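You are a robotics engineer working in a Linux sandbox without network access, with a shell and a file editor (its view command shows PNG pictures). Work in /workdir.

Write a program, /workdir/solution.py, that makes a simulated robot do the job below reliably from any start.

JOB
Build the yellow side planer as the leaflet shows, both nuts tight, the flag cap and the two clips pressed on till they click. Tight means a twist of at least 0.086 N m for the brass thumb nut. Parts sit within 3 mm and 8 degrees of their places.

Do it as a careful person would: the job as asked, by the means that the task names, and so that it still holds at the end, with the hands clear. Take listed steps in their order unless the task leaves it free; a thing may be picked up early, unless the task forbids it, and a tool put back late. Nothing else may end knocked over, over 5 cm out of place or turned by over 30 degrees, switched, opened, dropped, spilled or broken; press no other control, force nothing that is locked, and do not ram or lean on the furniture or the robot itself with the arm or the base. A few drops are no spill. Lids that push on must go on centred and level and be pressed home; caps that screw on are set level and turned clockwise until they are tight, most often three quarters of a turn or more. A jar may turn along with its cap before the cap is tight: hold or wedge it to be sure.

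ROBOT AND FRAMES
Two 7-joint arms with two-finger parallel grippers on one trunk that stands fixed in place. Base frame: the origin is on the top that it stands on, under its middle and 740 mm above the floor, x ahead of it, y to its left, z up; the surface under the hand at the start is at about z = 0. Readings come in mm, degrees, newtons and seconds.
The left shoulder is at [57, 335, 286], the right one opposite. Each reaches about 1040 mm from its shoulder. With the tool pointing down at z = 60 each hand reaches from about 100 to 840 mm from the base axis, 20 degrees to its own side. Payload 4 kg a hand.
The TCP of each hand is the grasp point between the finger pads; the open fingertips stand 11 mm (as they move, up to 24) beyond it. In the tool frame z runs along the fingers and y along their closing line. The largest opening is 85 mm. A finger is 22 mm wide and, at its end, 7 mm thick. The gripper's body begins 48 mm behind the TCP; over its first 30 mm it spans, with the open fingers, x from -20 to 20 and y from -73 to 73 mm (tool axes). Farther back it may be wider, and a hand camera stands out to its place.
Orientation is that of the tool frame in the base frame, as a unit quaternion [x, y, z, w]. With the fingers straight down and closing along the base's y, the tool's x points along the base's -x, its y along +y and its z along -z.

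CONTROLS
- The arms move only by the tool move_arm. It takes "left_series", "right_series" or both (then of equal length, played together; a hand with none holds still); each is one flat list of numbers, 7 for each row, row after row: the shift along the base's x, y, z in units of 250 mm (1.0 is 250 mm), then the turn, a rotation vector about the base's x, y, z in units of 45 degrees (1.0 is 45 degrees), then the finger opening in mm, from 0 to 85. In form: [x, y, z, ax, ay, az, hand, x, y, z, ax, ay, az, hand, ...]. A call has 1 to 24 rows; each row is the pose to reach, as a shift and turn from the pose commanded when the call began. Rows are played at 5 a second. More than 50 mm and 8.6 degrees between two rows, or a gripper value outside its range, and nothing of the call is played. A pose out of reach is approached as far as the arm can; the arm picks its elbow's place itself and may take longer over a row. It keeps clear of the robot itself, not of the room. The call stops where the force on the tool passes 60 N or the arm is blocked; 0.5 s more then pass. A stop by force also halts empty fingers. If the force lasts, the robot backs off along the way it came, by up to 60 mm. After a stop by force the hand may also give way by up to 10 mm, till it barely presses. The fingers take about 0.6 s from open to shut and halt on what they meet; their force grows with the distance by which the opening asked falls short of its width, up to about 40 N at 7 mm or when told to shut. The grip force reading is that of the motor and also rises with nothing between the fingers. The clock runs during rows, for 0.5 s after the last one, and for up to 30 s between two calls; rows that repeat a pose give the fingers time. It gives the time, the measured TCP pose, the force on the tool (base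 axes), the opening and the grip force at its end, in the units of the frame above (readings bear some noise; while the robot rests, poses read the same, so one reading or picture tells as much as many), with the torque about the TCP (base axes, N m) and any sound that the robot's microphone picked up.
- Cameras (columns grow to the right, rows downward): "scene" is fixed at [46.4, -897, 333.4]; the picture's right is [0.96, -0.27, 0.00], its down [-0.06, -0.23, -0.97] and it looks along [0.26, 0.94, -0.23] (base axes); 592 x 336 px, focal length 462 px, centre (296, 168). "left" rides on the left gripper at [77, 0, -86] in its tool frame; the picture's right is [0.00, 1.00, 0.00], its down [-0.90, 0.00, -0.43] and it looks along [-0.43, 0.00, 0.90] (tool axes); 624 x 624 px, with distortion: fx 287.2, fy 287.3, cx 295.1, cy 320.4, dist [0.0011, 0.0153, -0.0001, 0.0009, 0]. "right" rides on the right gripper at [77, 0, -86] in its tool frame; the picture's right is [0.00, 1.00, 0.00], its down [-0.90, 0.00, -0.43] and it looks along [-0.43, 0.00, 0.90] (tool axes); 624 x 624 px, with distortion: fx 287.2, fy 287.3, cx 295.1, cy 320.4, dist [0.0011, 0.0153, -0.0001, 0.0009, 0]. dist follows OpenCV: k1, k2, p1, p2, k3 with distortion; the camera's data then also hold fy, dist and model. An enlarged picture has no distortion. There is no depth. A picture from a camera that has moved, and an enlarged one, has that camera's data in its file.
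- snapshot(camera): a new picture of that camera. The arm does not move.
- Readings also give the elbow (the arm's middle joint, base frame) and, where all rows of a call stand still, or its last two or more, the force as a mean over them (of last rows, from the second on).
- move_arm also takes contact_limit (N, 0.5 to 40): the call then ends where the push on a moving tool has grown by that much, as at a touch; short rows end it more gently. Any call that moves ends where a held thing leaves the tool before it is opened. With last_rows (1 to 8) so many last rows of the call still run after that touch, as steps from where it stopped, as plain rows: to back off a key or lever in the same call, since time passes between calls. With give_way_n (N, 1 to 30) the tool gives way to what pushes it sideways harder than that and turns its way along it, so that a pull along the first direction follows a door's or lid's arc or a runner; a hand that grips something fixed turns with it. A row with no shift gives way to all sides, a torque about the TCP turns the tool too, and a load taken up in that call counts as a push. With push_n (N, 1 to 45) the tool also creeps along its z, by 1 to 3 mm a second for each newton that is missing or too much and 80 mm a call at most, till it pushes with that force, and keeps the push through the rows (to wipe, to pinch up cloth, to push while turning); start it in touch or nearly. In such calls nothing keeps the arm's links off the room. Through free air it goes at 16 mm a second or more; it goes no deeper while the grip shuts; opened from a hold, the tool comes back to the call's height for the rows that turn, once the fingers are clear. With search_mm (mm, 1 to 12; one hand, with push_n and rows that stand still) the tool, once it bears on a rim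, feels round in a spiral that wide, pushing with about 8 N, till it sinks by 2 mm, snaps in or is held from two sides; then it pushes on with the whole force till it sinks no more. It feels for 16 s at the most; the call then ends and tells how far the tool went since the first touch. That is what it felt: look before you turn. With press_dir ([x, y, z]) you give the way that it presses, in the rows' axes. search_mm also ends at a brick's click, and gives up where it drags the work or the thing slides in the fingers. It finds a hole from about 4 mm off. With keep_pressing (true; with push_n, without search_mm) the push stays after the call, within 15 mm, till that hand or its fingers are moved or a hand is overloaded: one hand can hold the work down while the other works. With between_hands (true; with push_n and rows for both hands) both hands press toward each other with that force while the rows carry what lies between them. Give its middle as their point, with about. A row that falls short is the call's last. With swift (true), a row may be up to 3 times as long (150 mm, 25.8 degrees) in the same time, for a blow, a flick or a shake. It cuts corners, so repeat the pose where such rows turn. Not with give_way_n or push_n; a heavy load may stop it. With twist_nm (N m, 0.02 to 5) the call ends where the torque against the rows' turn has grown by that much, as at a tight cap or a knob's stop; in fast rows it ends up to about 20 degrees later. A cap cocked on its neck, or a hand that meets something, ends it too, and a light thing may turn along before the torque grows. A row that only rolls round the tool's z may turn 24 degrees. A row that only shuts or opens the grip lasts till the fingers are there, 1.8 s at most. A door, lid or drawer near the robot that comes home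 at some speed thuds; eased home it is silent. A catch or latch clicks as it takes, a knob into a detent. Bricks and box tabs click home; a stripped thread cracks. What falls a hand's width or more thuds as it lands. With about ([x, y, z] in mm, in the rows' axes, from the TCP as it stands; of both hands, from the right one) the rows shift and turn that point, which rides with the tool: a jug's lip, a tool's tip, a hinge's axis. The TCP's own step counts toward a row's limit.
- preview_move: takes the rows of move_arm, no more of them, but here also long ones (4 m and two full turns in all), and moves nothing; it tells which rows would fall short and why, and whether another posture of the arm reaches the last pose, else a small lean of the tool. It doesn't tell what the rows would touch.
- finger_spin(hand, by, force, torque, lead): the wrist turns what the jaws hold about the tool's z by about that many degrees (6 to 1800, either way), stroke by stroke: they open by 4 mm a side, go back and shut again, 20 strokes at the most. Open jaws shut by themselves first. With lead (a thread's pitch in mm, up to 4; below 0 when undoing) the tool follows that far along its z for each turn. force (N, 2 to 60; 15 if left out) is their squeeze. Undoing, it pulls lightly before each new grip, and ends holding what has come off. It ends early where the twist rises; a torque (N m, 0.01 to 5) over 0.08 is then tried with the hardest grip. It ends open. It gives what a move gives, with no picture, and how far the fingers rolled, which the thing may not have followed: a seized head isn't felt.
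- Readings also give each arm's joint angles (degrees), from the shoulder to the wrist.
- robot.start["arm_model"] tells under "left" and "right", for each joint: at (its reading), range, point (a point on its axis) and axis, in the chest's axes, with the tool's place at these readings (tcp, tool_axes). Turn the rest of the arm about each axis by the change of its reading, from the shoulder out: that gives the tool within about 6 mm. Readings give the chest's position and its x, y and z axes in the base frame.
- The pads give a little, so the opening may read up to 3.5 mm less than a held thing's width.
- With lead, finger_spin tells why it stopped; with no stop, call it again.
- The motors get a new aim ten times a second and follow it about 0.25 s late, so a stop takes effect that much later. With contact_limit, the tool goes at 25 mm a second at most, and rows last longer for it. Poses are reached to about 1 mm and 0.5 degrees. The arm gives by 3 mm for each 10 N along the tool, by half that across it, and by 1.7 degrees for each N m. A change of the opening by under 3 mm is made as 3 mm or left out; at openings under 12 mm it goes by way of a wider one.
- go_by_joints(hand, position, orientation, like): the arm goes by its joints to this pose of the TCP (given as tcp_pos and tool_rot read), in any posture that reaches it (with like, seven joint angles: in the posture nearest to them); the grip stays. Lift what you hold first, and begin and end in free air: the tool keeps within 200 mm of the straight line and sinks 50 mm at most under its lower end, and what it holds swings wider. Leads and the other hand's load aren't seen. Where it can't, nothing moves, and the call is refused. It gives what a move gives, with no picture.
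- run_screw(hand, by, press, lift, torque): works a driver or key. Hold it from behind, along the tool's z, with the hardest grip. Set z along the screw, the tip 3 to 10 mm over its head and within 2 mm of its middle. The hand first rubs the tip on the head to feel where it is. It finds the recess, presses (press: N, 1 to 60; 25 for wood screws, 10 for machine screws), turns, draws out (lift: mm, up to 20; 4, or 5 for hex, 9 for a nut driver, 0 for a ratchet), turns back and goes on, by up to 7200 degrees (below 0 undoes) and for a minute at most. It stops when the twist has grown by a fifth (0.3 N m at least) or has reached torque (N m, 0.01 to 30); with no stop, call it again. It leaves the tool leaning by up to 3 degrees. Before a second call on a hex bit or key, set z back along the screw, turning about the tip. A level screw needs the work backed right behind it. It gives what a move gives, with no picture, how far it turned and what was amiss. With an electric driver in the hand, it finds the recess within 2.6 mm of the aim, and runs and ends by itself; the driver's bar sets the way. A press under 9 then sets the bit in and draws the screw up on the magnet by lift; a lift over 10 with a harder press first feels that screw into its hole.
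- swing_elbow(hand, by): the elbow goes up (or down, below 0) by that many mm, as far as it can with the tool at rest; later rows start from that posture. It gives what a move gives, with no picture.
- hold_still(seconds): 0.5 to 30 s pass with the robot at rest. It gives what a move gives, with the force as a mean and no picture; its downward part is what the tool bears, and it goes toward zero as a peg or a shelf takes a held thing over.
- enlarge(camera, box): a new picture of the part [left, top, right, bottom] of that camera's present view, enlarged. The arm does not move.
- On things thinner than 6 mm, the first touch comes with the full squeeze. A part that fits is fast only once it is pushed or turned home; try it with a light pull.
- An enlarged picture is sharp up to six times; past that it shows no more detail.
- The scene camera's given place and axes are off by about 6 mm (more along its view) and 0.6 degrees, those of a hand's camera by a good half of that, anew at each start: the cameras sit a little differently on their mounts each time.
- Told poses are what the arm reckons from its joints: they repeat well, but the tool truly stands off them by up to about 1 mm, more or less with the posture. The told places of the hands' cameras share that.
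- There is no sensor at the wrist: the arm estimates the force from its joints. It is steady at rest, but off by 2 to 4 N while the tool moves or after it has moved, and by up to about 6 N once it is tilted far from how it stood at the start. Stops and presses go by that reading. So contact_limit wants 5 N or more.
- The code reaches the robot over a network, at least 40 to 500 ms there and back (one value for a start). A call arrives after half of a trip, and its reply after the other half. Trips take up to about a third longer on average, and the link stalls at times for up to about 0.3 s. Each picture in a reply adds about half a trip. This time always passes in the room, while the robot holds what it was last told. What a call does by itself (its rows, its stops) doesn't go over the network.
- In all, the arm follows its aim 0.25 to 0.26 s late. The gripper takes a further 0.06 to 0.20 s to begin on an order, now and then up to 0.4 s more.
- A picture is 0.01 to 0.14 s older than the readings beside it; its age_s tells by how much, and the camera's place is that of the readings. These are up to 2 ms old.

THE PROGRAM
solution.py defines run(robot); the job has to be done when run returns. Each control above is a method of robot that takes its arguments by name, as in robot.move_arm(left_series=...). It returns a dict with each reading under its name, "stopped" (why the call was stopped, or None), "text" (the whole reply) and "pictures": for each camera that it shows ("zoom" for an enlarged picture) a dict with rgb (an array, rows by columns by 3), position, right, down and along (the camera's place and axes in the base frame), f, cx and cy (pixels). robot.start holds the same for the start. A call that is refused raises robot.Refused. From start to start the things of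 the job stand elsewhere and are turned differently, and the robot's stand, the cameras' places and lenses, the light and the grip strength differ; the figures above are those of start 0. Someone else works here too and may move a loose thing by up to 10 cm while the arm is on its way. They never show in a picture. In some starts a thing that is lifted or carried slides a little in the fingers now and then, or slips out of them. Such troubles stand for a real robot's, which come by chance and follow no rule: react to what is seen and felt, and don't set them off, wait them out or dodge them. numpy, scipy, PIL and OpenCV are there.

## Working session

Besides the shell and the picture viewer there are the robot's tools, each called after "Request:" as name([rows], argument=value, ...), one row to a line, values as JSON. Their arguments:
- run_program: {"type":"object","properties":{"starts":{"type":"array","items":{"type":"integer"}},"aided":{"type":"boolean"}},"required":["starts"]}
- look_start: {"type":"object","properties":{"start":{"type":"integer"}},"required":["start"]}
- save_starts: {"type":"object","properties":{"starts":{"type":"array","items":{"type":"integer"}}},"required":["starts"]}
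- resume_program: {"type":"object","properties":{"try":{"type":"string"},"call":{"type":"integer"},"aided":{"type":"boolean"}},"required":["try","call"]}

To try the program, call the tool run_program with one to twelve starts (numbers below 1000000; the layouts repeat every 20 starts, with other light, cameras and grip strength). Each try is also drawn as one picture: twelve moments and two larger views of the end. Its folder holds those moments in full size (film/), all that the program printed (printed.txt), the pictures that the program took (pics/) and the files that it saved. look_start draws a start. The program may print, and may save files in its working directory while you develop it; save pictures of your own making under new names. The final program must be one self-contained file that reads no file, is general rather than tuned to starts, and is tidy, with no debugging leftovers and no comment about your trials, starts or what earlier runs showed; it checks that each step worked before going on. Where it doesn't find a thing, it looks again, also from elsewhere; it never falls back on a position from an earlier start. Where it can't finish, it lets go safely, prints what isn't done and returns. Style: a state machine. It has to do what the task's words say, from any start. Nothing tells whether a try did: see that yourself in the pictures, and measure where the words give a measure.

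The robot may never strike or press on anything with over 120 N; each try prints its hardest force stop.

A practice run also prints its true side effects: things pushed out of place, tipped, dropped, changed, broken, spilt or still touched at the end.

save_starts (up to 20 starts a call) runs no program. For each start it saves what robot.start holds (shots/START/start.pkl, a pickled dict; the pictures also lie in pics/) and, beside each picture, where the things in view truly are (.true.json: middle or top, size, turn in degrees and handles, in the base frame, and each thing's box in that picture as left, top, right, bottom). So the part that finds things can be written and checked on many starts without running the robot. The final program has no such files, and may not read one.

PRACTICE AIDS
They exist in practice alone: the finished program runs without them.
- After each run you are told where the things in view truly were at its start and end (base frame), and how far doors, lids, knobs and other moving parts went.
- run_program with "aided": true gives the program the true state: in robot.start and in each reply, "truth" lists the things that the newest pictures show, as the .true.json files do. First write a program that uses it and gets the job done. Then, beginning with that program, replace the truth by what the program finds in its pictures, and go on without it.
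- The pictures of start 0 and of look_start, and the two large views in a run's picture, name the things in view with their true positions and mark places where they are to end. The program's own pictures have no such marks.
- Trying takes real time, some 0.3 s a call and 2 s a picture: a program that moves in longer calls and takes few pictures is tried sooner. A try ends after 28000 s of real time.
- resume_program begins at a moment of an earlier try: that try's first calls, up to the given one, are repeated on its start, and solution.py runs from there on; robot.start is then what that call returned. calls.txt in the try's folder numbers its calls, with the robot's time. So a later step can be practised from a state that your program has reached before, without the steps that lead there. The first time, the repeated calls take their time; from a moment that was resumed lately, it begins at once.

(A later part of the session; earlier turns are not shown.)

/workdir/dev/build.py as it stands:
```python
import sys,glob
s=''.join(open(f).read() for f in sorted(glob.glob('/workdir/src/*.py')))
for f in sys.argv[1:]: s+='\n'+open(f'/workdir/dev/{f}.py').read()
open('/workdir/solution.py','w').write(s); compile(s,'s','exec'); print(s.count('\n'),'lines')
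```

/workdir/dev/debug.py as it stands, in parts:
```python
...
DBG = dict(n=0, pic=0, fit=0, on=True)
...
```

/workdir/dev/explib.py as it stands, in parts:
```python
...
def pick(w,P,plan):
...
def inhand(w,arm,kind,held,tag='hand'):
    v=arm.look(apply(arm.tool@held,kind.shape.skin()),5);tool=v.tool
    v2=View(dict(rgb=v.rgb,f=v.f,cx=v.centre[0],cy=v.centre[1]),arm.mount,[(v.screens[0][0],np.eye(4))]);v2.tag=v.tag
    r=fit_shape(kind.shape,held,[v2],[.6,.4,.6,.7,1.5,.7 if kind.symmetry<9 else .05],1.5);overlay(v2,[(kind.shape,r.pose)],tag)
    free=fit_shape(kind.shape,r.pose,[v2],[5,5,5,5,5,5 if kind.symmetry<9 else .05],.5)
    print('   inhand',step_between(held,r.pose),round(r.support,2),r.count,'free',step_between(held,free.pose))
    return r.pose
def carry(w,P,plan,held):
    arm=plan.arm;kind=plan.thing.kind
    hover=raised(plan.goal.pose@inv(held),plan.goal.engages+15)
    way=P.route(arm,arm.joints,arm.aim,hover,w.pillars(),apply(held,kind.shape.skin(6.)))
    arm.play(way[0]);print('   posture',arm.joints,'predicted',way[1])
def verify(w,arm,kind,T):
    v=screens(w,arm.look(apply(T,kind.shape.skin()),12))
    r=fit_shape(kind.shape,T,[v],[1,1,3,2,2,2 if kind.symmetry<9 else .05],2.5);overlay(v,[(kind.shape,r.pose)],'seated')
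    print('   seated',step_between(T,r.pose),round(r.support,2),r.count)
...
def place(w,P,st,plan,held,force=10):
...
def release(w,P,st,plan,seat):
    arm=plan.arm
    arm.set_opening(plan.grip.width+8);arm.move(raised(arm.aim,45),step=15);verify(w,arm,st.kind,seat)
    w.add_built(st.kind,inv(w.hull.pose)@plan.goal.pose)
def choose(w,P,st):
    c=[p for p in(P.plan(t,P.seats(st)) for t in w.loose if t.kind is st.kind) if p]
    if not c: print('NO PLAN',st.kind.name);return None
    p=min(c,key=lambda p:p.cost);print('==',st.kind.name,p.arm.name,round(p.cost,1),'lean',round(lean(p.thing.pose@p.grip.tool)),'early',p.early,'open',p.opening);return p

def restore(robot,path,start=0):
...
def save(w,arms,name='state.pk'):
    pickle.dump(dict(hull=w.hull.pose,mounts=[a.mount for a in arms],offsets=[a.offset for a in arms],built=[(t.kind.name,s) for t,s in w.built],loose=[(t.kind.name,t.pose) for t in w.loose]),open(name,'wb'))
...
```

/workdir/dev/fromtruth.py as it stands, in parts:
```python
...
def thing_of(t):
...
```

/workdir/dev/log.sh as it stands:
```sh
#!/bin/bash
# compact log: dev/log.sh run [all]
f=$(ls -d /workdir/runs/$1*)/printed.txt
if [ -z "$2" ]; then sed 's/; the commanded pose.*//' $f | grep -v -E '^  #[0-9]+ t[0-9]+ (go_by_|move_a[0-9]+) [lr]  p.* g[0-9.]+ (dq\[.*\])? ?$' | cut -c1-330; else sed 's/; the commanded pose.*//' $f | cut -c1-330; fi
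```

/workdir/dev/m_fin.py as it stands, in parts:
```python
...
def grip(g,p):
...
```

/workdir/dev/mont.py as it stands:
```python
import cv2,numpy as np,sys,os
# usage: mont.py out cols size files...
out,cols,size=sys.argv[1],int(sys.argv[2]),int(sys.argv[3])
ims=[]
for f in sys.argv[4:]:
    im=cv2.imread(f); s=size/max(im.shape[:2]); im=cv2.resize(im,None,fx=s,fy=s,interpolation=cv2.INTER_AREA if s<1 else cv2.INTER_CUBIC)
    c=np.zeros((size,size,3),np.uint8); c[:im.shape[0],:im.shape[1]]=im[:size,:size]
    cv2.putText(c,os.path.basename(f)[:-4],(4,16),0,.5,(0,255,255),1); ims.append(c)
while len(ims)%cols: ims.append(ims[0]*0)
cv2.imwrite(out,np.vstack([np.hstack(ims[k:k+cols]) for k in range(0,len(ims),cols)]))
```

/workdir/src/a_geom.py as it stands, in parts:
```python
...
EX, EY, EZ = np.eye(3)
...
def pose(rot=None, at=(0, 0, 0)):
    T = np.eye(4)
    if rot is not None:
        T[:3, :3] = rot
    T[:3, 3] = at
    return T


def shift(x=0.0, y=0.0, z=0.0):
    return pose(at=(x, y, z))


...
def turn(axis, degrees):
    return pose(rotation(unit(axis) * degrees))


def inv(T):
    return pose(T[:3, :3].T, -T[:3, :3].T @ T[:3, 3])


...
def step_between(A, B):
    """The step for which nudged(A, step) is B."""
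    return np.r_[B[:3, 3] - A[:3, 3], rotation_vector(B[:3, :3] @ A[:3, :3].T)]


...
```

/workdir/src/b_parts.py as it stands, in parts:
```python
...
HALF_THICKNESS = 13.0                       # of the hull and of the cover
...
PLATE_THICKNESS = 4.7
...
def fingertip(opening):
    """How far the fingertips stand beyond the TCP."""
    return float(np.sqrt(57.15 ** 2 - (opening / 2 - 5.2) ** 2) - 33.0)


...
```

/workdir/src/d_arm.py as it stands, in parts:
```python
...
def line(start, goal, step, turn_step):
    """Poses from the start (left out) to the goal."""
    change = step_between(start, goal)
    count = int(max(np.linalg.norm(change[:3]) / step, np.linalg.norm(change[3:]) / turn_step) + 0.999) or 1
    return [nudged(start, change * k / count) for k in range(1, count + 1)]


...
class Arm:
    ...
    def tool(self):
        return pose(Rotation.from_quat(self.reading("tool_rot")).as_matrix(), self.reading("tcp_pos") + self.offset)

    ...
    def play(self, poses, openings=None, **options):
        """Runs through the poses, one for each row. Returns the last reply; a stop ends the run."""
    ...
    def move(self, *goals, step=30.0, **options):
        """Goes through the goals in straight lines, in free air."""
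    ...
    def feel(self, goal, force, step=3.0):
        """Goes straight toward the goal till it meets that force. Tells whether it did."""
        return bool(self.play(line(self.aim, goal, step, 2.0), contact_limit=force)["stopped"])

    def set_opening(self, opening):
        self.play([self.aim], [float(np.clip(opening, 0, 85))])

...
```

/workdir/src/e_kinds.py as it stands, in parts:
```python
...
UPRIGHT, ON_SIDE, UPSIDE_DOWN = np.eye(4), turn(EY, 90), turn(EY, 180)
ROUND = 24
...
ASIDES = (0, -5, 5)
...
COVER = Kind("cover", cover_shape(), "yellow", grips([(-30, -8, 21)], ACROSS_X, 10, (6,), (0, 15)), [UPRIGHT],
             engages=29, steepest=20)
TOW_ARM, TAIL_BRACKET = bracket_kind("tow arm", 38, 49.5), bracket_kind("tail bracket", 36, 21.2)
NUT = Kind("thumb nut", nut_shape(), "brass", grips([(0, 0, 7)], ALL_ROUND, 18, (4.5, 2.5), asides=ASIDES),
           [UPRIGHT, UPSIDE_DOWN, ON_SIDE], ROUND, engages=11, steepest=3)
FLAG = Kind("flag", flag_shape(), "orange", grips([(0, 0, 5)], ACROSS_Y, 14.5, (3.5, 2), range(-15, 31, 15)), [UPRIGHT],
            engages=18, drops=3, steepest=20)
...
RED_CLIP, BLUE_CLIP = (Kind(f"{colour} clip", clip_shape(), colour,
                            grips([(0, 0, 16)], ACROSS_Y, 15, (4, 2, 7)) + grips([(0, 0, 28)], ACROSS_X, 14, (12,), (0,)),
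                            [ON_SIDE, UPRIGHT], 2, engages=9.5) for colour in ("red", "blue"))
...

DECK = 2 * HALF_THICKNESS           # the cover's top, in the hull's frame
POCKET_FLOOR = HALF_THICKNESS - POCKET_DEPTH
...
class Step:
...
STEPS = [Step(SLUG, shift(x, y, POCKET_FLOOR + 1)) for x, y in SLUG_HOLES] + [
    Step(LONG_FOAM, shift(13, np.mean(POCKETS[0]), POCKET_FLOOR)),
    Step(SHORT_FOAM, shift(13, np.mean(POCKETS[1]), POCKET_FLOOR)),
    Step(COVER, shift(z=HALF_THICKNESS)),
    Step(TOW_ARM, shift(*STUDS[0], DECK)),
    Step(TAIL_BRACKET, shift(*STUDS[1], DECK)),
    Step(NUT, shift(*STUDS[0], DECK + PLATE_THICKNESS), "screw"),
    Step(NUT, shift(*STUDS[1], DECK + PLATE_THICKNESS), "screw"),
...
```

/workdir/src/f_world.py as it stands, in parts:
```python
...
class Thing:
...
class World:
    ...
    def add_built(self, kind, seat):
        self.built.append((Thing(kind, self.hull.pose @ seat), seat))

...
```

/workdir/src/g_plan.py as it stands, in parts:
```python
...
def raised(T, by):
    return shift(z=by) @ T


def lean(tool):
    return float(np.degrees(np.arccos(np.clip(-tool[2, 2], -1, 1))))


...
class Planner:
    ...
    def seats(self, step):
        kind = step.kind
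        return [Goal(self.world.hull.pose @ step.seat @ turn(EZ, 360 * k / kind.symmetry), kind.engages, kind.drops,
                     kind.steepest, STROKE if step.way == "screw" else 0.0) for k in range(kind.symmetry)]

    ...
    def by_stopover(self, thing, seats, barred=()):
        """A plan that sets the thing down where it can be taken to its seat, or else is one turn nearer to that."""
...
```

View /tmp/m.png

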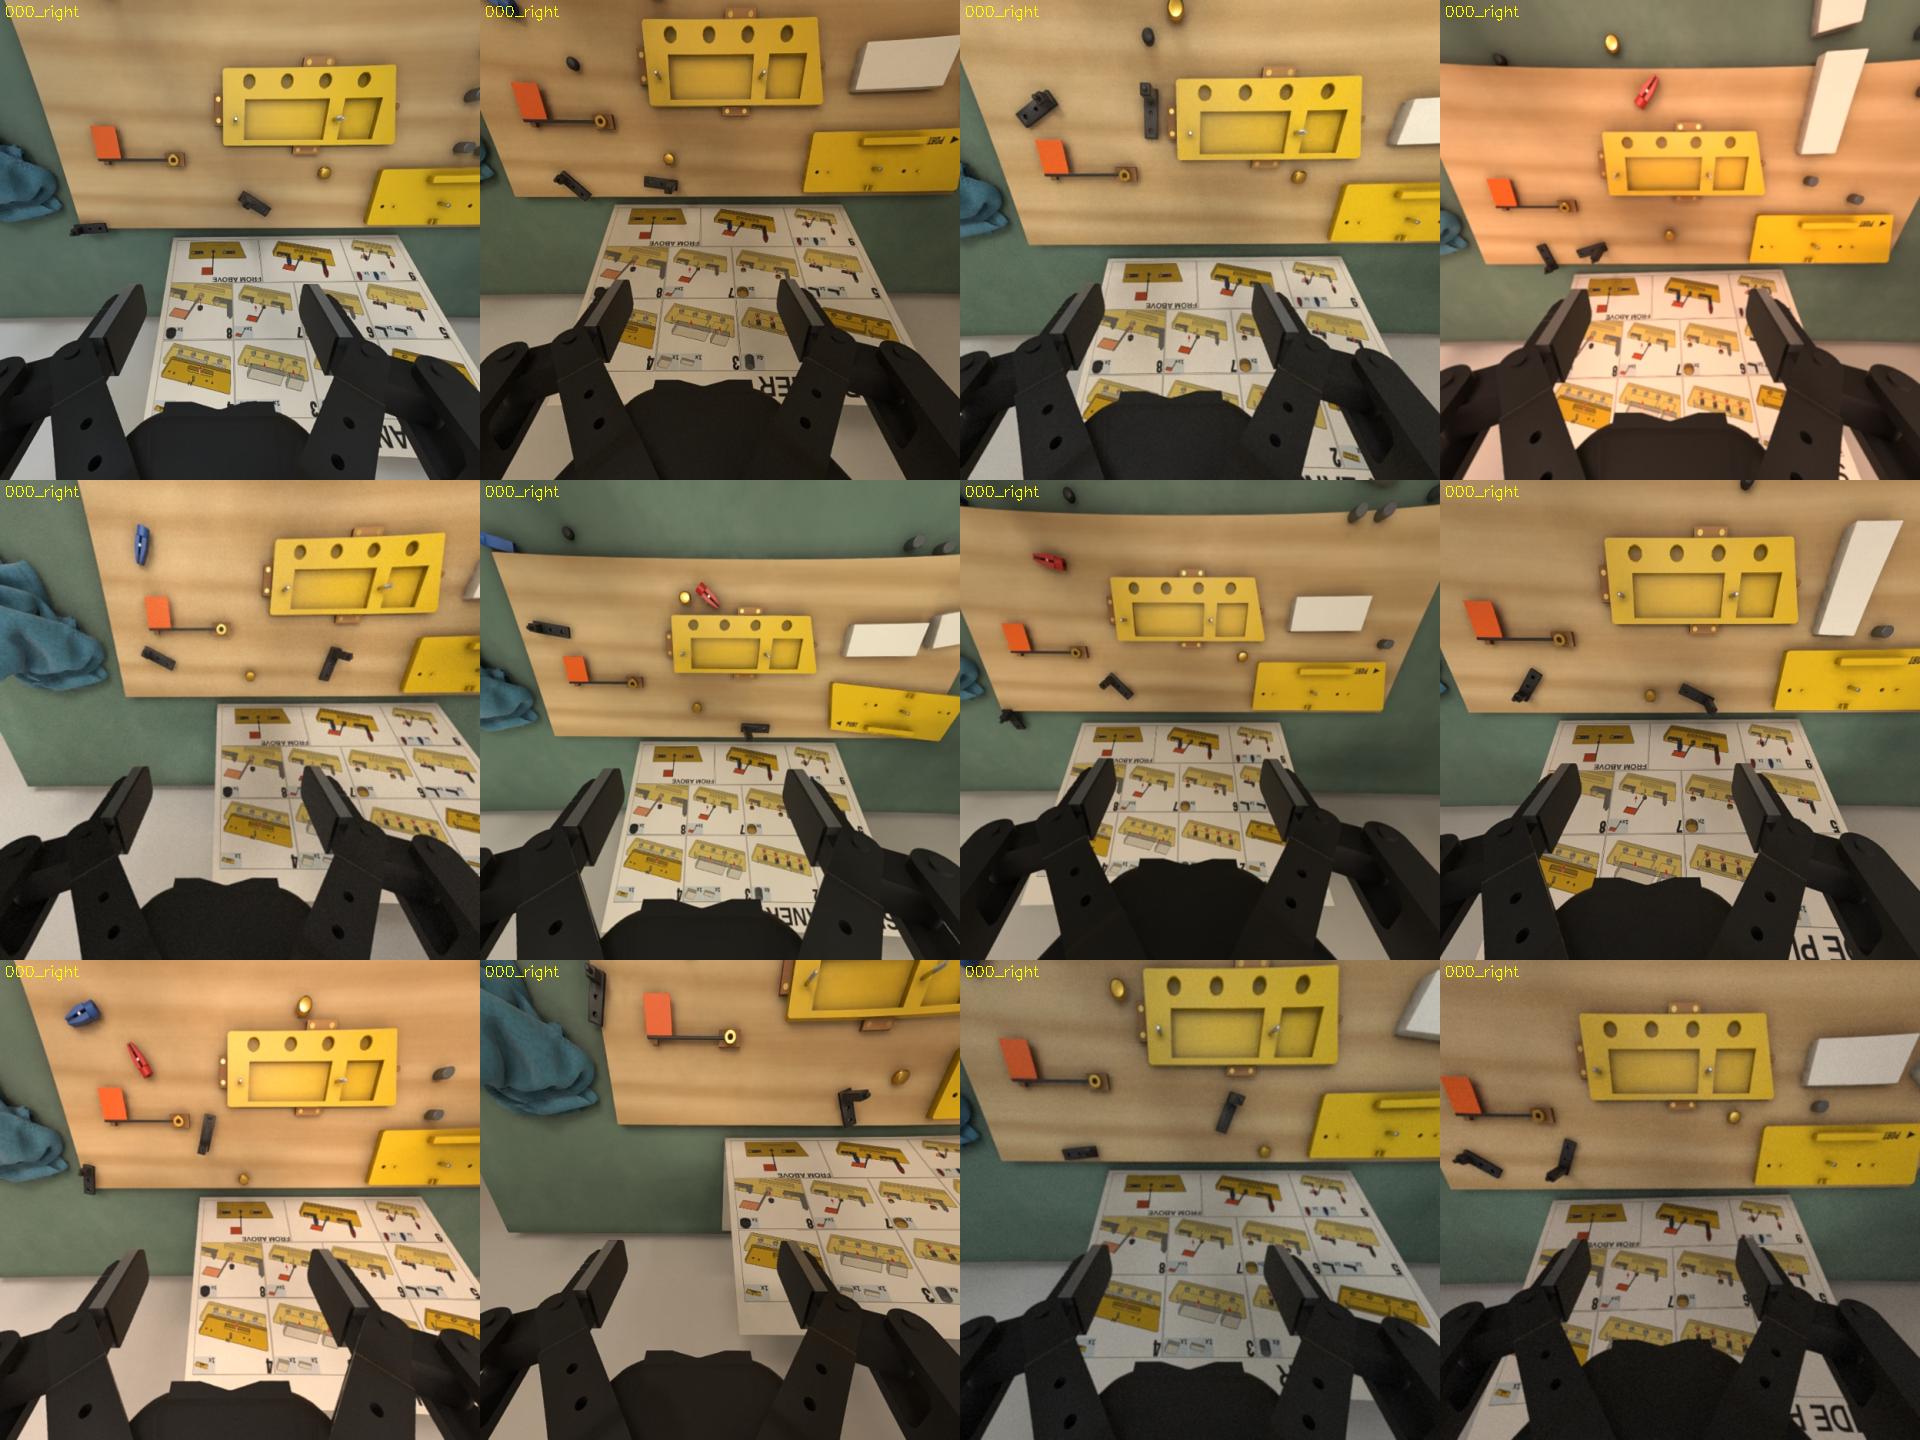

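```bash
cd /workdir && tail -1 runs/009_start0/calls.txt && python3 - <<'EOF'
import re
s=open('src/e_kinds.py').read()
s=s.replace("DECK = 2 * HALF_THICKNESS           # the cover's top, in the hull's frame","DECK = 26.6                         # the cover's top, in the hull's frame")
s=s.replace("Step(COVER, shift(z=HALF_THICKNESS))","Step(COVER, shift(z=DECK - HALF_THICKNESS))")
s=s.replace("DECK + PLATE_THICKNESS), \"screw\")","DECK + 6), \"screw\")")
s=s.replace("asides=ASIDES),\n           [UPRIGHT, UPSIDE_DOWN, ON_SIDE], ROUND, engages=11","asides=ASIDES),\n           [UPRIGHT, UPSIDE_DOWN, ON_SIDE], ROUND, engages=10")
open('src/e_kinds.py','w').write(s)
EOF
cat > dev/exp4.py <<'EOF'
def show(arm,near):
    r=arm.link.call('snapshot',camera=arm.name);tr=r.get('truth');tr=tr['things'] if isinstance(tr,dict) else tr
    print('   TRUTH',[(t['name'],t['centre'],t['size'],t['yaw'],t['tilt'],t['foot_top_z']) for t in tr if near in t['name']])
def screw(arm,T,seat,held):
    axis=pose(T[:3,:3],seat[:3,3]+EZ*(1.8+fingertip(16)));rise=arm.tool[2,3]-axis[2,3]
    left=(arm.tool@held)[2,3]-seat[2,3];print('left',left,'rise',rise)
    def at(roll,turned): return raised(axis,max(0,left-0.8*turned/360))@turn(EZ,roll)
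    arm.play([arm.aim@turn(EZ,r) for r in (15,30)],[16,16]);turned=30
    arm.play([arm.aim,at(30,30)],[24,24])
    for call in range(10):
        rows=[];ws=[]
        for k in range(3):
            rows+=[at(r,turned) for r in(10,-10,-30,-30)]+[at(r,turned+r+30) for r in(-10,10,30,30)];ws+=[24]*3+[16]*4+[24];turned+=72
        arm.play(rows,ws)
    for k in range(5):
        arm.move(at(-30,turned))
        r=arm.link.call('finger_spin',hand=arm.name,by=60,force=15,torque=0.18,lead=0.8);arm.aim=arm.tool;arm.opening=arm.width;show(arm,'nut')
        if r['stopped']: break
def run(robot):
    w,(L,R),P=restore(robot,'/workdir/runs/007_start0/state.pk')
    w.built=[(t,s) for t,s in w.built];b=[(t.kind,raised(s,.6 if t.kind in(COVER,TOW_ARM,TAIL_BRACKET) else 0)) for t,s in w.built];w.built=[]
    for k,s in b: w.add_built(k,s)
    w.add_built(NUT,STEPS[10].seat);L.opening=26
    w.loose=[t for t in w.loose if t.kind is not BLUE_CLIP]+[thing_of(dict(name='blue release clip',centre=[284,-398,25],yaw=159,tilt=90,foot_top_z=[18]))]
    print([(t.kind.name,t.middle) for t in w.loose])
    st=STEPS[9];plan=choose(w,P,st);arm=plan.arm
    held=pick(w,P,plan);T,seat,held=place(w,P,st,plan,held,6)
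    screw(arm,T,seat,held);release(w,P,st,plan,seat)
    st=STEPS[11];plan=choose(w,P,st);arm=plan.arm
    held=pick(w,P,plan);T,seat,held=place(w,P,st,plan,held,8);inhand(w,arm,FLAG,held);release(w,P,st,plan,seat);show(arm,'flag')
    save(w,(L,R),'s_flag.pk');print('CALL',DBG['n'])
    for st in STEPS[12:]:
        plan=choose(w,P,st)
        if not plan:
            t=[t for t in w.loose if t.kind is st.kind][0];plan=P.by_stopover(t,P.seats(st));arm=plan.arm
            print('stopover',arm.name,lean(t.pose@plan.grip.tool),lean(plan.goal.pose@plan.grip.tool),plan.goal.pose)
            held=pick(w,P,plan);carry(w,P,plan,held);held=inhand(w,arm,st.kind,held);T=plan.goal.pose@inv(held)
            arm.move(raised(T,5),step=8);print(arm.feel(raised(T,-1.5),6),step_between(T,arm.tool))
            arm.set_opening(plan.grip.width+10);arm.move(raised(arm.aim,55),step=15);verify(w,arm,st.kind,plan.goal.pose)
            w.loose.append(Thing(st.kind,plan.goal.pose));plan=choose(w,P,st)
        arm=plan.arm
        held=pick(w,P,plan);T,seat,held=place(w,P,st,plan,held,6);inhand(w,arm,st.kind,held);show(arm,st.kind.name[:4])
        for f in (15,30,40):
            arm.aim=arm.tool
            r=arm.play(line(arm.aim,raised(arm.aim,-16),1,2),contact_limit=f);print('press',f,step_between(T,arm.tool));inhand(w,arm,st.kind,held);show(arm,st.kind.name[:4])
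            if 'click' in r['text']: break
            arm.move(raised(arm.tool,f*.3))
        release(w,P,st,plan,seat);show(arm,st.kind.name[:4])
        save(w,(L,R),f's_{st.kind.name[:3]}.pk');print('CALL',DBG['n'])
EOF
python3 dev/build.py debug fromtruth explib exp4
```

```text
270 620.1 s snapshot
1371 lines
```

Request:
resume_program(try="009_start0", call=269, aided=true)

```text
start 0: the program crashed; ended at 947 s after 138 calls; force stops 0; side effects: pl tail clip is still touched; picture: runs/010_start0/film.png
truly, at the start (base frame, mm): ballast slug middle [190.0, 150.0, 9.0], turned -174.0 degrees; ballast slug middle [196.0, 221.0, 9.0], turned 10.0 degrees; ballast slug middle [282.0, 214.0, 27.0], turned 62.0 degrees; short foam float middle [335.0, 300.0, 27.0], turned -90.0 degrees; long foam float middle [335.0, 180.0, 27.0], turned -90.0 degrees; planer cover middle [448.0, 211.0, 33.0], turned 89.0 degrees; tow arm middle [472.0, -8.0, 48.0], turned -37.0 degrees; tail bracket middle [494.0, -303.0, 34.0], turned 35.0 degrees; strike flag middle [377.0, -294.0, 31.0], turned -180.0 degrees; red release clip middle [214.0, -39.0, 25.0], turned 115.0 degrees; blue release clip middle [284.0, -398.0, 25.0], turned 159.0 degrees; brass thumb nut middle [413.0, -118.0, 25.0], turned -86.0 degrees; brass thumb nut middle [212.0, -125.0, 25.0], turned 117.0 degrees; flag cap middle [152.0, -14.0, 6.0], turned 167.0 degrees; planer hull middle [330.0, -40.0, 39.0], turned -90.0 degrees; planer leaflet middle [638.0, -43.0, 133.0], turned -90.0 degrees
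truly, at the end (base frame, mm): planer cover middle [333.0, -33.0, 54.0], turned -92.0 degrees; tow arm middle [346.0, 14.0, 83.0], turned -94.0 degrees; tail bracket middle [343.0, -124.0, 64.0], turned -92.0 degrees; strike flag middle [393.0, -74.0, 56.0], turned -92.0 degrees; red release clip middle [345.0, 32.0, 125.0], turned 89.0 degrees; blue release clip middle [343.0, -112.0, 101.0], turned 90.0 degrees; brass thumb nut middle [346.0, -3.0, 66.0], turned 60.0 degrees; brass thumb nut middle [343.0, -141.0, 61.0], turned 72.0 degrees; flag cap middle [339.0, -53.0, 68.0], turned -173.0 degrees; planer hull middle [333.0, -32.0, 46.0], turned -91.0 degrees; planer project board middle [360.0, -40.0, 14.0], turned -90.0 degrees; planer leaflet middle [638.0, -43.0, 133.0], turned -90.0 degrees; blue fishing t-shirt middle [405.0, -559.0, 35.0], its own corners (two of the hem, then the upper outer ends) [[410.0, -478.0, 2.0], [428.0, -554.0, 1.0], [307.0, -575.0, 1.0], [478.0, -498.0, 3.0]], the middle of its top edge [353.0, -651.0, 2.0], 17% lying open
 -2.3] M[-0.22, 0.17, 0.05] w22.9 g0.1 dq[ 3.4 -0.1  2.5 -0.1  0.6  0.2 -0.7] 
  #125 t928 go_by_ l  p[ 284.3 -392.   190. ] F[-1.4  0.5  1.1] M[0.05, -0.16, 0.11] w26.4 g0.0 dq[ 0.3 -0.4  0.9  0.8 -0.8 -0.8  0.2] 
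  #126 t930 move_a4 l  p[ 285.5 -391.6   98.9] F[-2.2  0.   1.9] M[0.23, -0.31, 0.1] w26.4 g0.0  
   pre blue clip [-0.4  0.7  0.  -0.   0.  -0.5] 0.94 213
  #128 t932 move_a2 l  p[ 285.1 -391.4   60.6] F[-1.5  0.6  2.6] M[-0.07, -0.31, 0.2] w26.4 g0.0  
  #129 t934 move_a5 l {'contact_limit': 10} p[ 285.  -391.8   45.2] F[-2.3  0.6  2.7] M[0.12, -0.29, 0.3] w26.4 g0.1  
  #130 t935 move_a1 l  p[ 284.9 -391.8   45.3] F[-2.2  0.6  3. ] M[0.12, -0.28, 0.3] w14.9 g39.0  
   held vs plan [-0.5 -0.1  0.1  0.1  0.2 -0.1]
  #131 t941 move_a24 l  p[ 318.1 -113.9  118.5] F[-0.2 -0.7 -0.3] M[0.29, -0.05, 0.42] w14.9 g39.7  
  #132 t942 move_a2 l  p[ 321.  -112.   117.9] F[-0.1 -1.   1.6] M[0.24, 0.14, 0.37] w14.9 g39.6  
   posture [ 87.8  49.2  -4.4 108.1  79.   65.7  25.3] predicted [ 89.1  49.2  -2.2 108.3  78.5  64.1  25.3]
   inhand [ 0.3  0.2  0.2 -0.2  0.5  0.2] 0.95 169 free [ 0.6  0.2 -0.  -0.1  1.8  0.4]
   base [ 0.1 -0.3  1.4 -0.1 -0.1  0.1] 0.35 159
  #135 t944 move_a2 l  p[ 321.2 -111.8  107.9] F[ 1.3 -1.   1.5] M[0.18, 0.2, 0.27] w14.9 g39.4  
   err above [-0.2 -0.1  0.4  0.2  0.1  0.1]
  #136 t946 move_a5 l {'contact_limit': 6} p[ 320.8 -111.7  107. ] F[ 0.5 -0.8  2.7] M[0.22, 0.22, 0.34] w14.9 g40.0  stopped in row 3 (left hand): the force on the tool changed by as much as was asked; the commanded pose now lies on the row's line, as far along as the tool got
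   down True [-0.6  0.  12.   0.2  0.1 -0. ]
   inhand [ 0.1  0.  -0.  -0.   0.3  0. ] 0.96 167 free [ 0.4  0.  -0.4 -0.1  1.4 -0. ]
Traceback (most recent call last):
  File "solution.py", line 1364, in run
    held=pick(w,P,plan);T,seat,held=place(w,P,st,plan,held,6);inhand(w,arm,st.kind,held);show(arm,st.kind.name[:4])
                                                                                         ~~~~^^^^^^^^^^^^^^^^^^^^^^
  File "solution.py", line 1325, in show
    print('   TRUTH',[(t['name'],t['centre'],t['size'],t['yaw'],t['tilt'],t['foot_top_z']) for t in tr if near in t['name']])
                                             ~^^^^^^^^
KeyError: 'size'
```

```bash
cd /workdir && dev/log.sh 010 | cut -c1-300 | grep -v -E 'posture|held vs'
```

```text
[('flag', array([ 377., -294.,   31.])), ('red clip', array([214., -39.,  25.])), ('thumb nut', array([ 413. , -118. ,   24.2])), ('flag cap', array([152., -14.,   6.])), ('blue clip', array([ 284., -398.,   25.]))]
== thumb nut right 0.3 lean 0 early 0.0 open 30.0
   pre thumb nut [ 0.7  0.1  0.  -0.  -0.  -0. ] 0.9 113
  #7 t641 move_a5 r {'contact_limit': 10} p[ 413.7 -117.9   48.6] F[ 0.8  0.4 -0.5] M[-0.17, 0.1, 0.01] w29.4 g0.1  
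   inhand [-0.1  0.  -0.2  0.  -0.   0. ] 0.91 95 free [ 0.1  0.  -0.6  0.2 -0.3 -0. ]
   base [ 0.5  0.3 -0.6  0.  -0.  -0. ] 0.99 187
   err above [-0.5 -0.5 -0.7 -0.1  0.3  0. ]
  #13 t649 move_a5 r {'contact_limit': 6} p[344.2  -9.9  85.5] F[-0.2  1.3 -0.4] M[-0.24, -0.04, 0.07] w17.1 g40.0  stopped in row 5 (right hand): the force on the tool changed by as much as was asked
   down True [-0.1 -0.   5.1  0.   0.2  0. ]
left 5.1030646435073095 rise 7.8174483478182
  #27 t750 finger r {'by': 60, 'force': 15, 'torque': 0.18, 'lead': 0.8} p[343.8  -9.7  77.2] F[-0.2  1.3 -0.2] M[-0.22, 0.07, -0.13] w27.6 g0.0  fingers rolled: 60.0 | strokes: 1
   TRUTH [('brass thumb nut', [344.0, -9.0, 58.0], [18.0, 17.0, 13.0], -60.0, 0, [51.0, 64.0]), ('brass thumb nut', [341.0, -147.0, 57.0], [18.0, 17.0, 13.0], 72.0, 0, [51.0, 64.0])]
  #30 t760 finger r {'by': 60, 'force': 15, 'torque': 0.18, 'lead': 0.8} p[343.9  -9.5  78.2] F[ 1.4  0.6 -0.2] M[-0.06, 0.33, -0.02] w26.4 g0.0  fingers rolled: 60.0 | strokes: 1
   TRUTH [('brass thumb nut', [344.0, -9.0, 58.0], [18.0, 17.0, 13.0], -120.0, 0, [51.0, 64.0]), ('brass thumb nut', [341.0, -147.0, 57.0], [18.0, 17.0, 13.0], 72.0, 0, [51.0, 64.0])]
  #33 t770 finger r {'by': 60, 'force': 15, 'torque': 0.18, 'lead': 0.8} p[344.2  -9.5  77.9] F[ 0.7  0.8 -1.6] M[-0.22, 0.3, -0.05] w27.6 g0.0  fingers rolled: 60.0 | strokes: 1
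   TRUTH [('brass thumb nut', [344.0, -9.0, 58.0], [18.0, 17.0, 13.0], -180.0, 0, [51.0, 64.0]), ('brass thumb nut', [341.0, -147.0, 57.0], [18.0, 17.0, 13.0], 72.0, 0, [51.0, 64.0])]
  #36 t780 finger r {'by': 60, 'force': 15, 'torque': 0.18, 'lead': 0.8} p[343.9  -9.6  77.6] F[-0.5  0.7 -1.2] M[-0.16, -0.07, -0.17] w27.6 g0.0  fingers rolled: 60.0 | strokes: 1
   TRUTH [('brass thumb nut', [344.0, -9.0, 58.0], [18.0, 17.0, 13.0], 120.0, 0, [51.0, 64.0]), ('brass thumb nut', [341.0, -147.0, 57.0], [18.0, 17.0, 13.0], 72.0, 0, [51.0, 64.0])]
  #39 t789 finger r {'by': 60, 'force': 15, 'torque': 0.18, 'lead': 0.8} p[344.1  -9.6  77.9] F[0.7 1.7 0. ] M[-0.19, 0.14, -0.13] w26.4 g0.0  fingers rolled: 60.0 | strokes: 1
   TRUTH [('brass thumb nut', [344.0, -9.0, 57.0], [18.0, 17.0, 13.0], 60.0, 0, [51.0, 64.0]), ('brass thumb nut', [341.0, -147.0, 57.0], [18.0, 17.0, 13.0], 72.0, 0, [51.0, 64.0])]
   seated [-0.1  0.5  1.4 -0.2 -0.2  0. ] 0.87 120
== flag right 0.4 lean 0 early 0.0 open 26.5
   pre flag [-0.1  1.5 -0.1  0.1 -0.  -0. ] 0.72 272
  #49 t810 move_a5 r {'contact_limit': 10} p[ 396.1 -238.3   53.9] F[0.1 1.4 0.6] M[-0.1, 0.06, 0.2] w26.4 g0.1  
   inhand [-0.2  0.2 -0.1  0.   1.8  0.2] 0.88 221 free [ 1.   0.2 -1.9  0.6  2.5  0.2]
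   base [ 0.1  1.4 -0.6 -0.   0.  -0.8] 0.97 266
   err above [-0.3 -0.1 -0.5  0.1 -0.1  0.4]
  #56 t824 move_a8 r {'contact_limit': 8} p[336.3 -58.8  72.4] F[-0.7  2.6  0.7] M[-0.4, 0.08, 0.07] w16.1 g39.7  stopped in row 8 (right hand): the force on the tool changed by as much as was asked
   down True [-0.4 -0.2  1.3  0.1 -0.1  0.2]
   inhand [ 0.   0.  -0.   0.   0.8  0. ] 0.84 228 free [ 1.6  0.  -2.3  0.2  1.5  0. ]
   seated [ 0.4 -0.2 -1.  -0.3  1.4 -0.1] 0.77 245
   TRUTH [('strike flag', [391.0, -79.0, 47.0], [53.0, 123.0, 9.0], -92.0, 6, [39.0, 55.0]), ('flag cap', [152.0, -14.0, 6.0], [14.0, 13.0, 12.0], 167.0, 0, [0.0, 12.0])]
CALL 61
== flag cap right 0.3 lean 0 early 0.0 open 25.5
   pre flag cap [-0.5  0.9  0.   0.  -0.   0. ] 0.89 87
  #67 t839 move_a5 r {'contact_limit': 10} p[151.  -13.2  29.3] F[0.8 1.8 0.2] M[-0.39, 0.18, 0.12] w25.7 g0.0  
   inhand [-0.4  0.1 -0.2  0.  -0.2  0. ] 0.89 79 free [-1.3  0.1  1.  -0.  -1.2  0. ]
   base [ 0.6  0.8 -1.2  0.  -0.1 -0.6] 0.9 257
   err above [ 0.2 -0.1 -0.3 -0.1  0.1 -0. ]
  #73 t848 move_a5 r {'contact_limit': 6} p[337.7 -58.4  84.7] F[-0.1  2.1  0.3] M[-0.44, 0.02, 0.02] w13.6 g40.1  stopped in row 5 (right hand): the force on the tool changed by as much as was asked
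   down True [-0.1  0.4  2.8 -0.1  0.1 -0. ]
   inhand [ 0.2  0.2  0.1 -0.  -0.1 -0. ] 0.86 80 free [ 2.6 -0.4 -2.7  2.1  0.7 -0. ]
   TRUTH [('strike flag', [391.0, -79.0, 47.0], [53.0, 123.0, 9.0], -92.0, 6, [39.0, 55.0]), ('flag cap', [338.0, -60.0, 61.0], [14.0, 13.0, 12.0], 167.0, 0, [55.0, 67.0])]
  #76 t851 move_a16 r {'contact_limit': 15} p[337.8 -58.1  84.7] F[0.5 1.5 1.7] M[-0.34, 0.18, -0.08] w13.6 g40.2  stopped in row 8 (right hand): the force on the tool changed by as much as was asked
press 15 [ 0.   0.7  2.8 -0.1  0.1 -0. ]
   inhand [ 0.   0.1  0.1  0.  -0.3 -0. ] 0.88 80 free [ 1.5 -0.3 -1.5  1.5 -0.4 -0. ]
   TRUTH [('strike flag', [391.0, -79.0, 47.0], [53.0, 123.0, 9.0], -92.0, 6, [39.0, 55.0]), ('flag cap', [338.0, -59.0, 61.0], [14.0, 13.0, 12.0], 167.0, 0, [55.0, 67.0])]
  #80 t857 move_a16 r {'contact_limit': 30} p[337.7 -57.9  84.5] F[-4.4 -1.  23.6] M[-0.48, 0.12, 0.03] w13.6 g39.9  
press 30 [-0.1  0.9  2.6  0.  -0.   0.1]
   inhand [-0.  -0.   0.1  0.  -0.5 -0. ] 0.9 80 free [-0.2 -0.   0.2  0.2 -2.  -0. ]
   TRUTH [('strike flag', [391.0, -80.0, 47.0], [53.0, 123.0, 9.0], -92.0, 6, [39.0, 55.0]), ('flag cap', [338.0, -59.0, 61.0], [14.0, 13.0, 12.0], 167.0, 0, [55.0, 67.0])]
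  #84 t863 move_a16 r {'contact_limit': 40} p[337.6 -58.2  84.6] F[-2.6 -1.9 15.3] M[-0.35, 0.24, 0.0] w13.6 g39.5  
press 40 [-0.2  0.6  2.7  0.1 -0.2  0.1]
   inhand [-0.  -0.   0.1  0.  -0.5 -0. ] 0.9 79 free [-0.5 -0.   0.7  0.2 -1.2 -0. ]
   TRUTH [('strike flag', [391.0, -80.0, 47.0], [53.0, 123.0, 9.0], -92.0, 6, [39.0, 55.0]), ('flag cap', [338.0, -59.0, 61.0], [14.0, 13.0, 12.0], 167.0, 0, [55.0, 67.0])]
   seated [0.1 0.1 2.4 0.8 0.  0. ] 0.81 85
   TRUTH [('strike flag', [391.0, -80.0, 47.0], [53.0, 123.0, 9.0], -92.0, 6, [39.0, 55.0]), ('flag cap', [338.0, -59.0, 61.0], [14.0, 13.0, 12.0], -173.0, 0, [55.0, 67.0])]
CALL 91
== red clip right 3.6 lean 30 early 0.0 open 27.0
   pre red clip [ 0.1  0.2 -0.  -0.   0.  -0.2] 0.95 202
  #97 t878 move_a5 r {'contact_limit': 10} p[219.7 -36.2  45.8] F[ 1.   3.1 -1.5] M[-0.51, 0.2, 0.41] w27.3 g0.0  
   inhand [-0.3  0.1 -0.1 -0.   0.1  0.1] 0.94 166 free [-0.6  0.1  0.2 -0.1  0.7 -0. ]
   base [-1.   0.8 -1.9  0.1  0.1 -0.6] 0.96 185
   err above [ 0.1 -0.1  0.2  0.1 -0.   0.3]
  #104 t894 move_a5 r {'contact_limit': 6} p[325.2  29.3 122.8] F[-1.5  3.5  0.8] M[-0.34, -0.16, -0.3] w14.9 g40.0  stopped in row 5 (right hand): the force on the tool changed by as much as was asked
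   down True [ 0.3  0.2  2.1  0.1 -0.   0.3]
   inhand [-0.1  0.   0.1 -0.   0.1  0. ] 0.95 168 free [-0.2  0.   0.3 -0.   0.4 -0. ]
   TRUTH [('red release clip', [346.0, 28.0, 117.0], [16.0, 15.0, 42.0], 89.0, 0, [96.0, 138.0])]
  #107 t898 move_a16 r {'contact_limit': 15} p[325.4  29.3 122.6] F[-0.3  3.   2.2] M[-0.27, 0.21, -0.29] w14.9 g39.7  stopped in row 9 (right hand): the force on the tool changed by as much as was asked
press 15 [ 0.5  0.2  1.9  0.5 -0.4  0.2]
   inhand [-0.1  0.   0.  -0.   0.1 -0. ] 0.95 168 free [-0.1  0.   0.  -0.1  0.3 -0.1]
   TRUTH [('red release clip', [346.0, 29.0, 117.0], [16.0, 15.0, 42.0], 89.0, 1, [96.0, 138.0])]
  #111 t904 move_a16 r {'contact_limit': 30} p[324.9  29.2 121.4] F[-5.7 -0.9 22.3] M[-0.53, -0.11, -0.39] w14.9 g39.8  heard: snap
press 30 [-0.   0.1  0.7  0.2 -1.  -0. ]
   inhand [-0.1 -0.   0.   0.   0.2 -0. ] 0.95 168 free [-0.1 -0.   0.1 -0.   0.4 -0.1]
   TRUTH [('red release clip', [346.0, 29.0, 116.0], [16.0, 15.0, 42.0], 89.0, 1, [95.0, 137.0])]
  #115 t910 move_a16 r {'contact_limit': 40} p[325.   30.6 121.2] F[-3.5  2.2 14.3] M[-0.4, 0.28, -0.16] w14.9 g39.7  
press 40 [ 0.1  1.5  0.5  0.3 -1.5 -0.1]
   inhand [-0.1 -0.   0.   0.1  0.3 -0.1] 0.95 167 free [-0.1 -0.1  0.   0.1  0.6 -0.2]
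   TRUTH [('red release clip', [346.0, 30.0, 116.0], [16.0, 15.0, 42.0], 88.0, 1, [95.0, 137.0])]
   seated [ 0.2  0.4 -1.4 -0.6  0.3 -0.3] 0.59 183
   TRUTH [('red release clip', [345.0, 32.0, 125.0], [16.0, 15.0, 42.0], 89.0, 4, [104.0, 147.0])]
CALL 122
== blue clip left 5.1 lean 30 early 0.0 open 27.0
   pre blue clip [-0.4  0.7  0.  -0.   0.  -0.5] 0.94 213
  #129 t934 move_a5 l {'contact_limit': 10} p[ 285.  -391.8   45.2] F[-2.3  0.6  2.7] M[0.12, -0.29, 0.3] w26.4 g0.1  
   inhand [ 0.3  0.2  0.2 -0.2  0.5  0.2] 0.95 169 free [ 0.6  0.2 -0.  -0.1  1.8  0.4]
   base [ 0.1 -0.3  1.4 -0.1 -0.1  0.1] 0.35 159
   err above [-0.2 -0.1  0.4  0.2  0.1  0.1]
  #136 t946 move_a5 l {'contact_limit': 6} p[ 320.8 -111.7  107. ] F[ 0.5 -0.8  2.7] M[0.22, 0.22, 0.34] w14.9 g40.0  stopped in row 3 (left hand): the force on the tool changed by as much as was asked
   down True [-0.6  0.  12.   0.2  0.1 -0. ]
   inhand [ 0.1  0.  -0.  -0.   0.3  0. ] 0.96 167 free [ 0.4  0.  -0.4 -0.1  1.4 -0. ]
Traceback (most recent call last):
  File "solution.py", line 1364, in run
    held=pick(w,P,plan);T,seat,held=place(w,P,st,plan,held,6);inhand(w,arm,st.kind,held);show(arm,st.kind.name[:4])
                                                                                         ~~~~^^^^^^^^^^^^^^^^^^^^^^
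  File "solution.py", line 1325, in show
    print('   TRUTH',[(t['name'],t['centre'],t['size'],t['yaw'],t['tilt'],t['foot_top_z']) for t in tr if near in t['name']])
                                             ~^^^^^^^^
KeyError: 'size'
```

```bash
cd /workdir && dev/log.sh 010 all | grep -E '^  #(8[4-9]|9[01]|11[5-9]|12[0-4]) ' | cut -c1-220; ls runs/010_start0/*.jpg | xargs -n1 basename | tr '\n' ' '; cd runs/010_start0; python3 ../../dev/mont.py /tmp/m.png 4 480 o0051_hand.jpg o0060_seated.jpg o0054_base.jpg o0085_hand.jpg o0090_seated.jpg o0116_hand.jpg o0121_seated.jpg o0134_base.jpg 2>&1 | tail -1
```

```text
  #84 t863 move_a16 r {'contact_limit': 40} p[337.6 -58.2  84.6] F[-2.6 -1.9 15.3] M[-0.35, 0.24, 0.0] w13.6 g39.5  
  #87 t865 move_a1 r  p[338.1 -58.6  96.8] F[-0.1  1.3 -1.4] M[-0.3, 0.11, 0.08] w13.6 g39.7  
  #88 t866 move_a1 r  p[338.3 -58.2  97.2] F[ 0.   1.1 -1.5] M[-0.26, 0.15, 0.06] w21.1 g0.1  
  #89 t867 move_a3 r  p[338.2 -57.5 142.2] F[-0.1  0.6 -0.5] M[-0.13, 0.2, 0.06] w21.1 g0.1  
  #115 t910 move_a16 r {'contact_limit': 40} p[325.   30.6 121.2] F[-3.5  2.2 14.3] M[-0.4, 0.28, -0.16] w14.9 g39.7  
  #118 t912 move_a1 r  p[326.1  31.5 134.8] F[-0.1  2.4 -7.2] M[0.05, -0.27, -0.25] w15.2 g40.3  
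  #119 t913 move_a1 r  p[326.3  31.5 135.1] F[-0.7  1.3 -1.1] M[-0.27, -0.06, -0.19] w22.9 g0.0  
  #120 t914 move_a3 r  p[325.9  31.2 180.9] F[-0.2  2.9 -1.6] M[-0.31, -0.13, -0.51] w22.9 g0.0  
  #123 t917 move_a1 r  p[325.3  31.4 202.2] F[ 0.2  2.1 -1.3] M[-0.37, -0.14, -0.43] w22.9 g0.0  
  #124 t924 go_by_ r  p[ 207.9 -538.6  394.4] F[ 0.4  1.8 -2.3] M[-0.22, 0.17, 0.05] w22.9 g0.1 dq[ 3.4 -0.1  2.5 -0.1  0.6  0.2 -0.7] 
o0005_pre.jpg o0010_hand.jpg o0011_base.jpg o0043_seated.jpg o0047_pre.jpg o0053_hand.jpg o0054_base.jpg o0057_hand.jpg o0060_seated.jpg o0065_pre.jpg o0070_hand.jpg o0071_base.jpg o0074_hand.jpg o0077_hand.jpg o0081_hand.jpg o0085_hand.jpg o0090_seated.jpg o0095_pre.jpg o0101_hand.jpg o0102_base.jpg o0105_hand.jpg o0108_hand.jpg o0112_hand.jpg o0116_hand.jpg o0121_seated.jpg o0127_pre.jpg o0133_hand.jpg o0134_base.jpg o0137_hand.jpg AttributeError: 'NoneType' object has no attribute 'shape'
```

```bash
cd /workdir/runs/010_start0; python3 ../../dev/mont.py /tmp/m.png 3 624 o0047_pre.jpg o0053_hand.jpg o0060_seated.jpg o0065_pre.jpg o0085_hand.jpg o0090_seated.jpg
```

```text
(no output)
```

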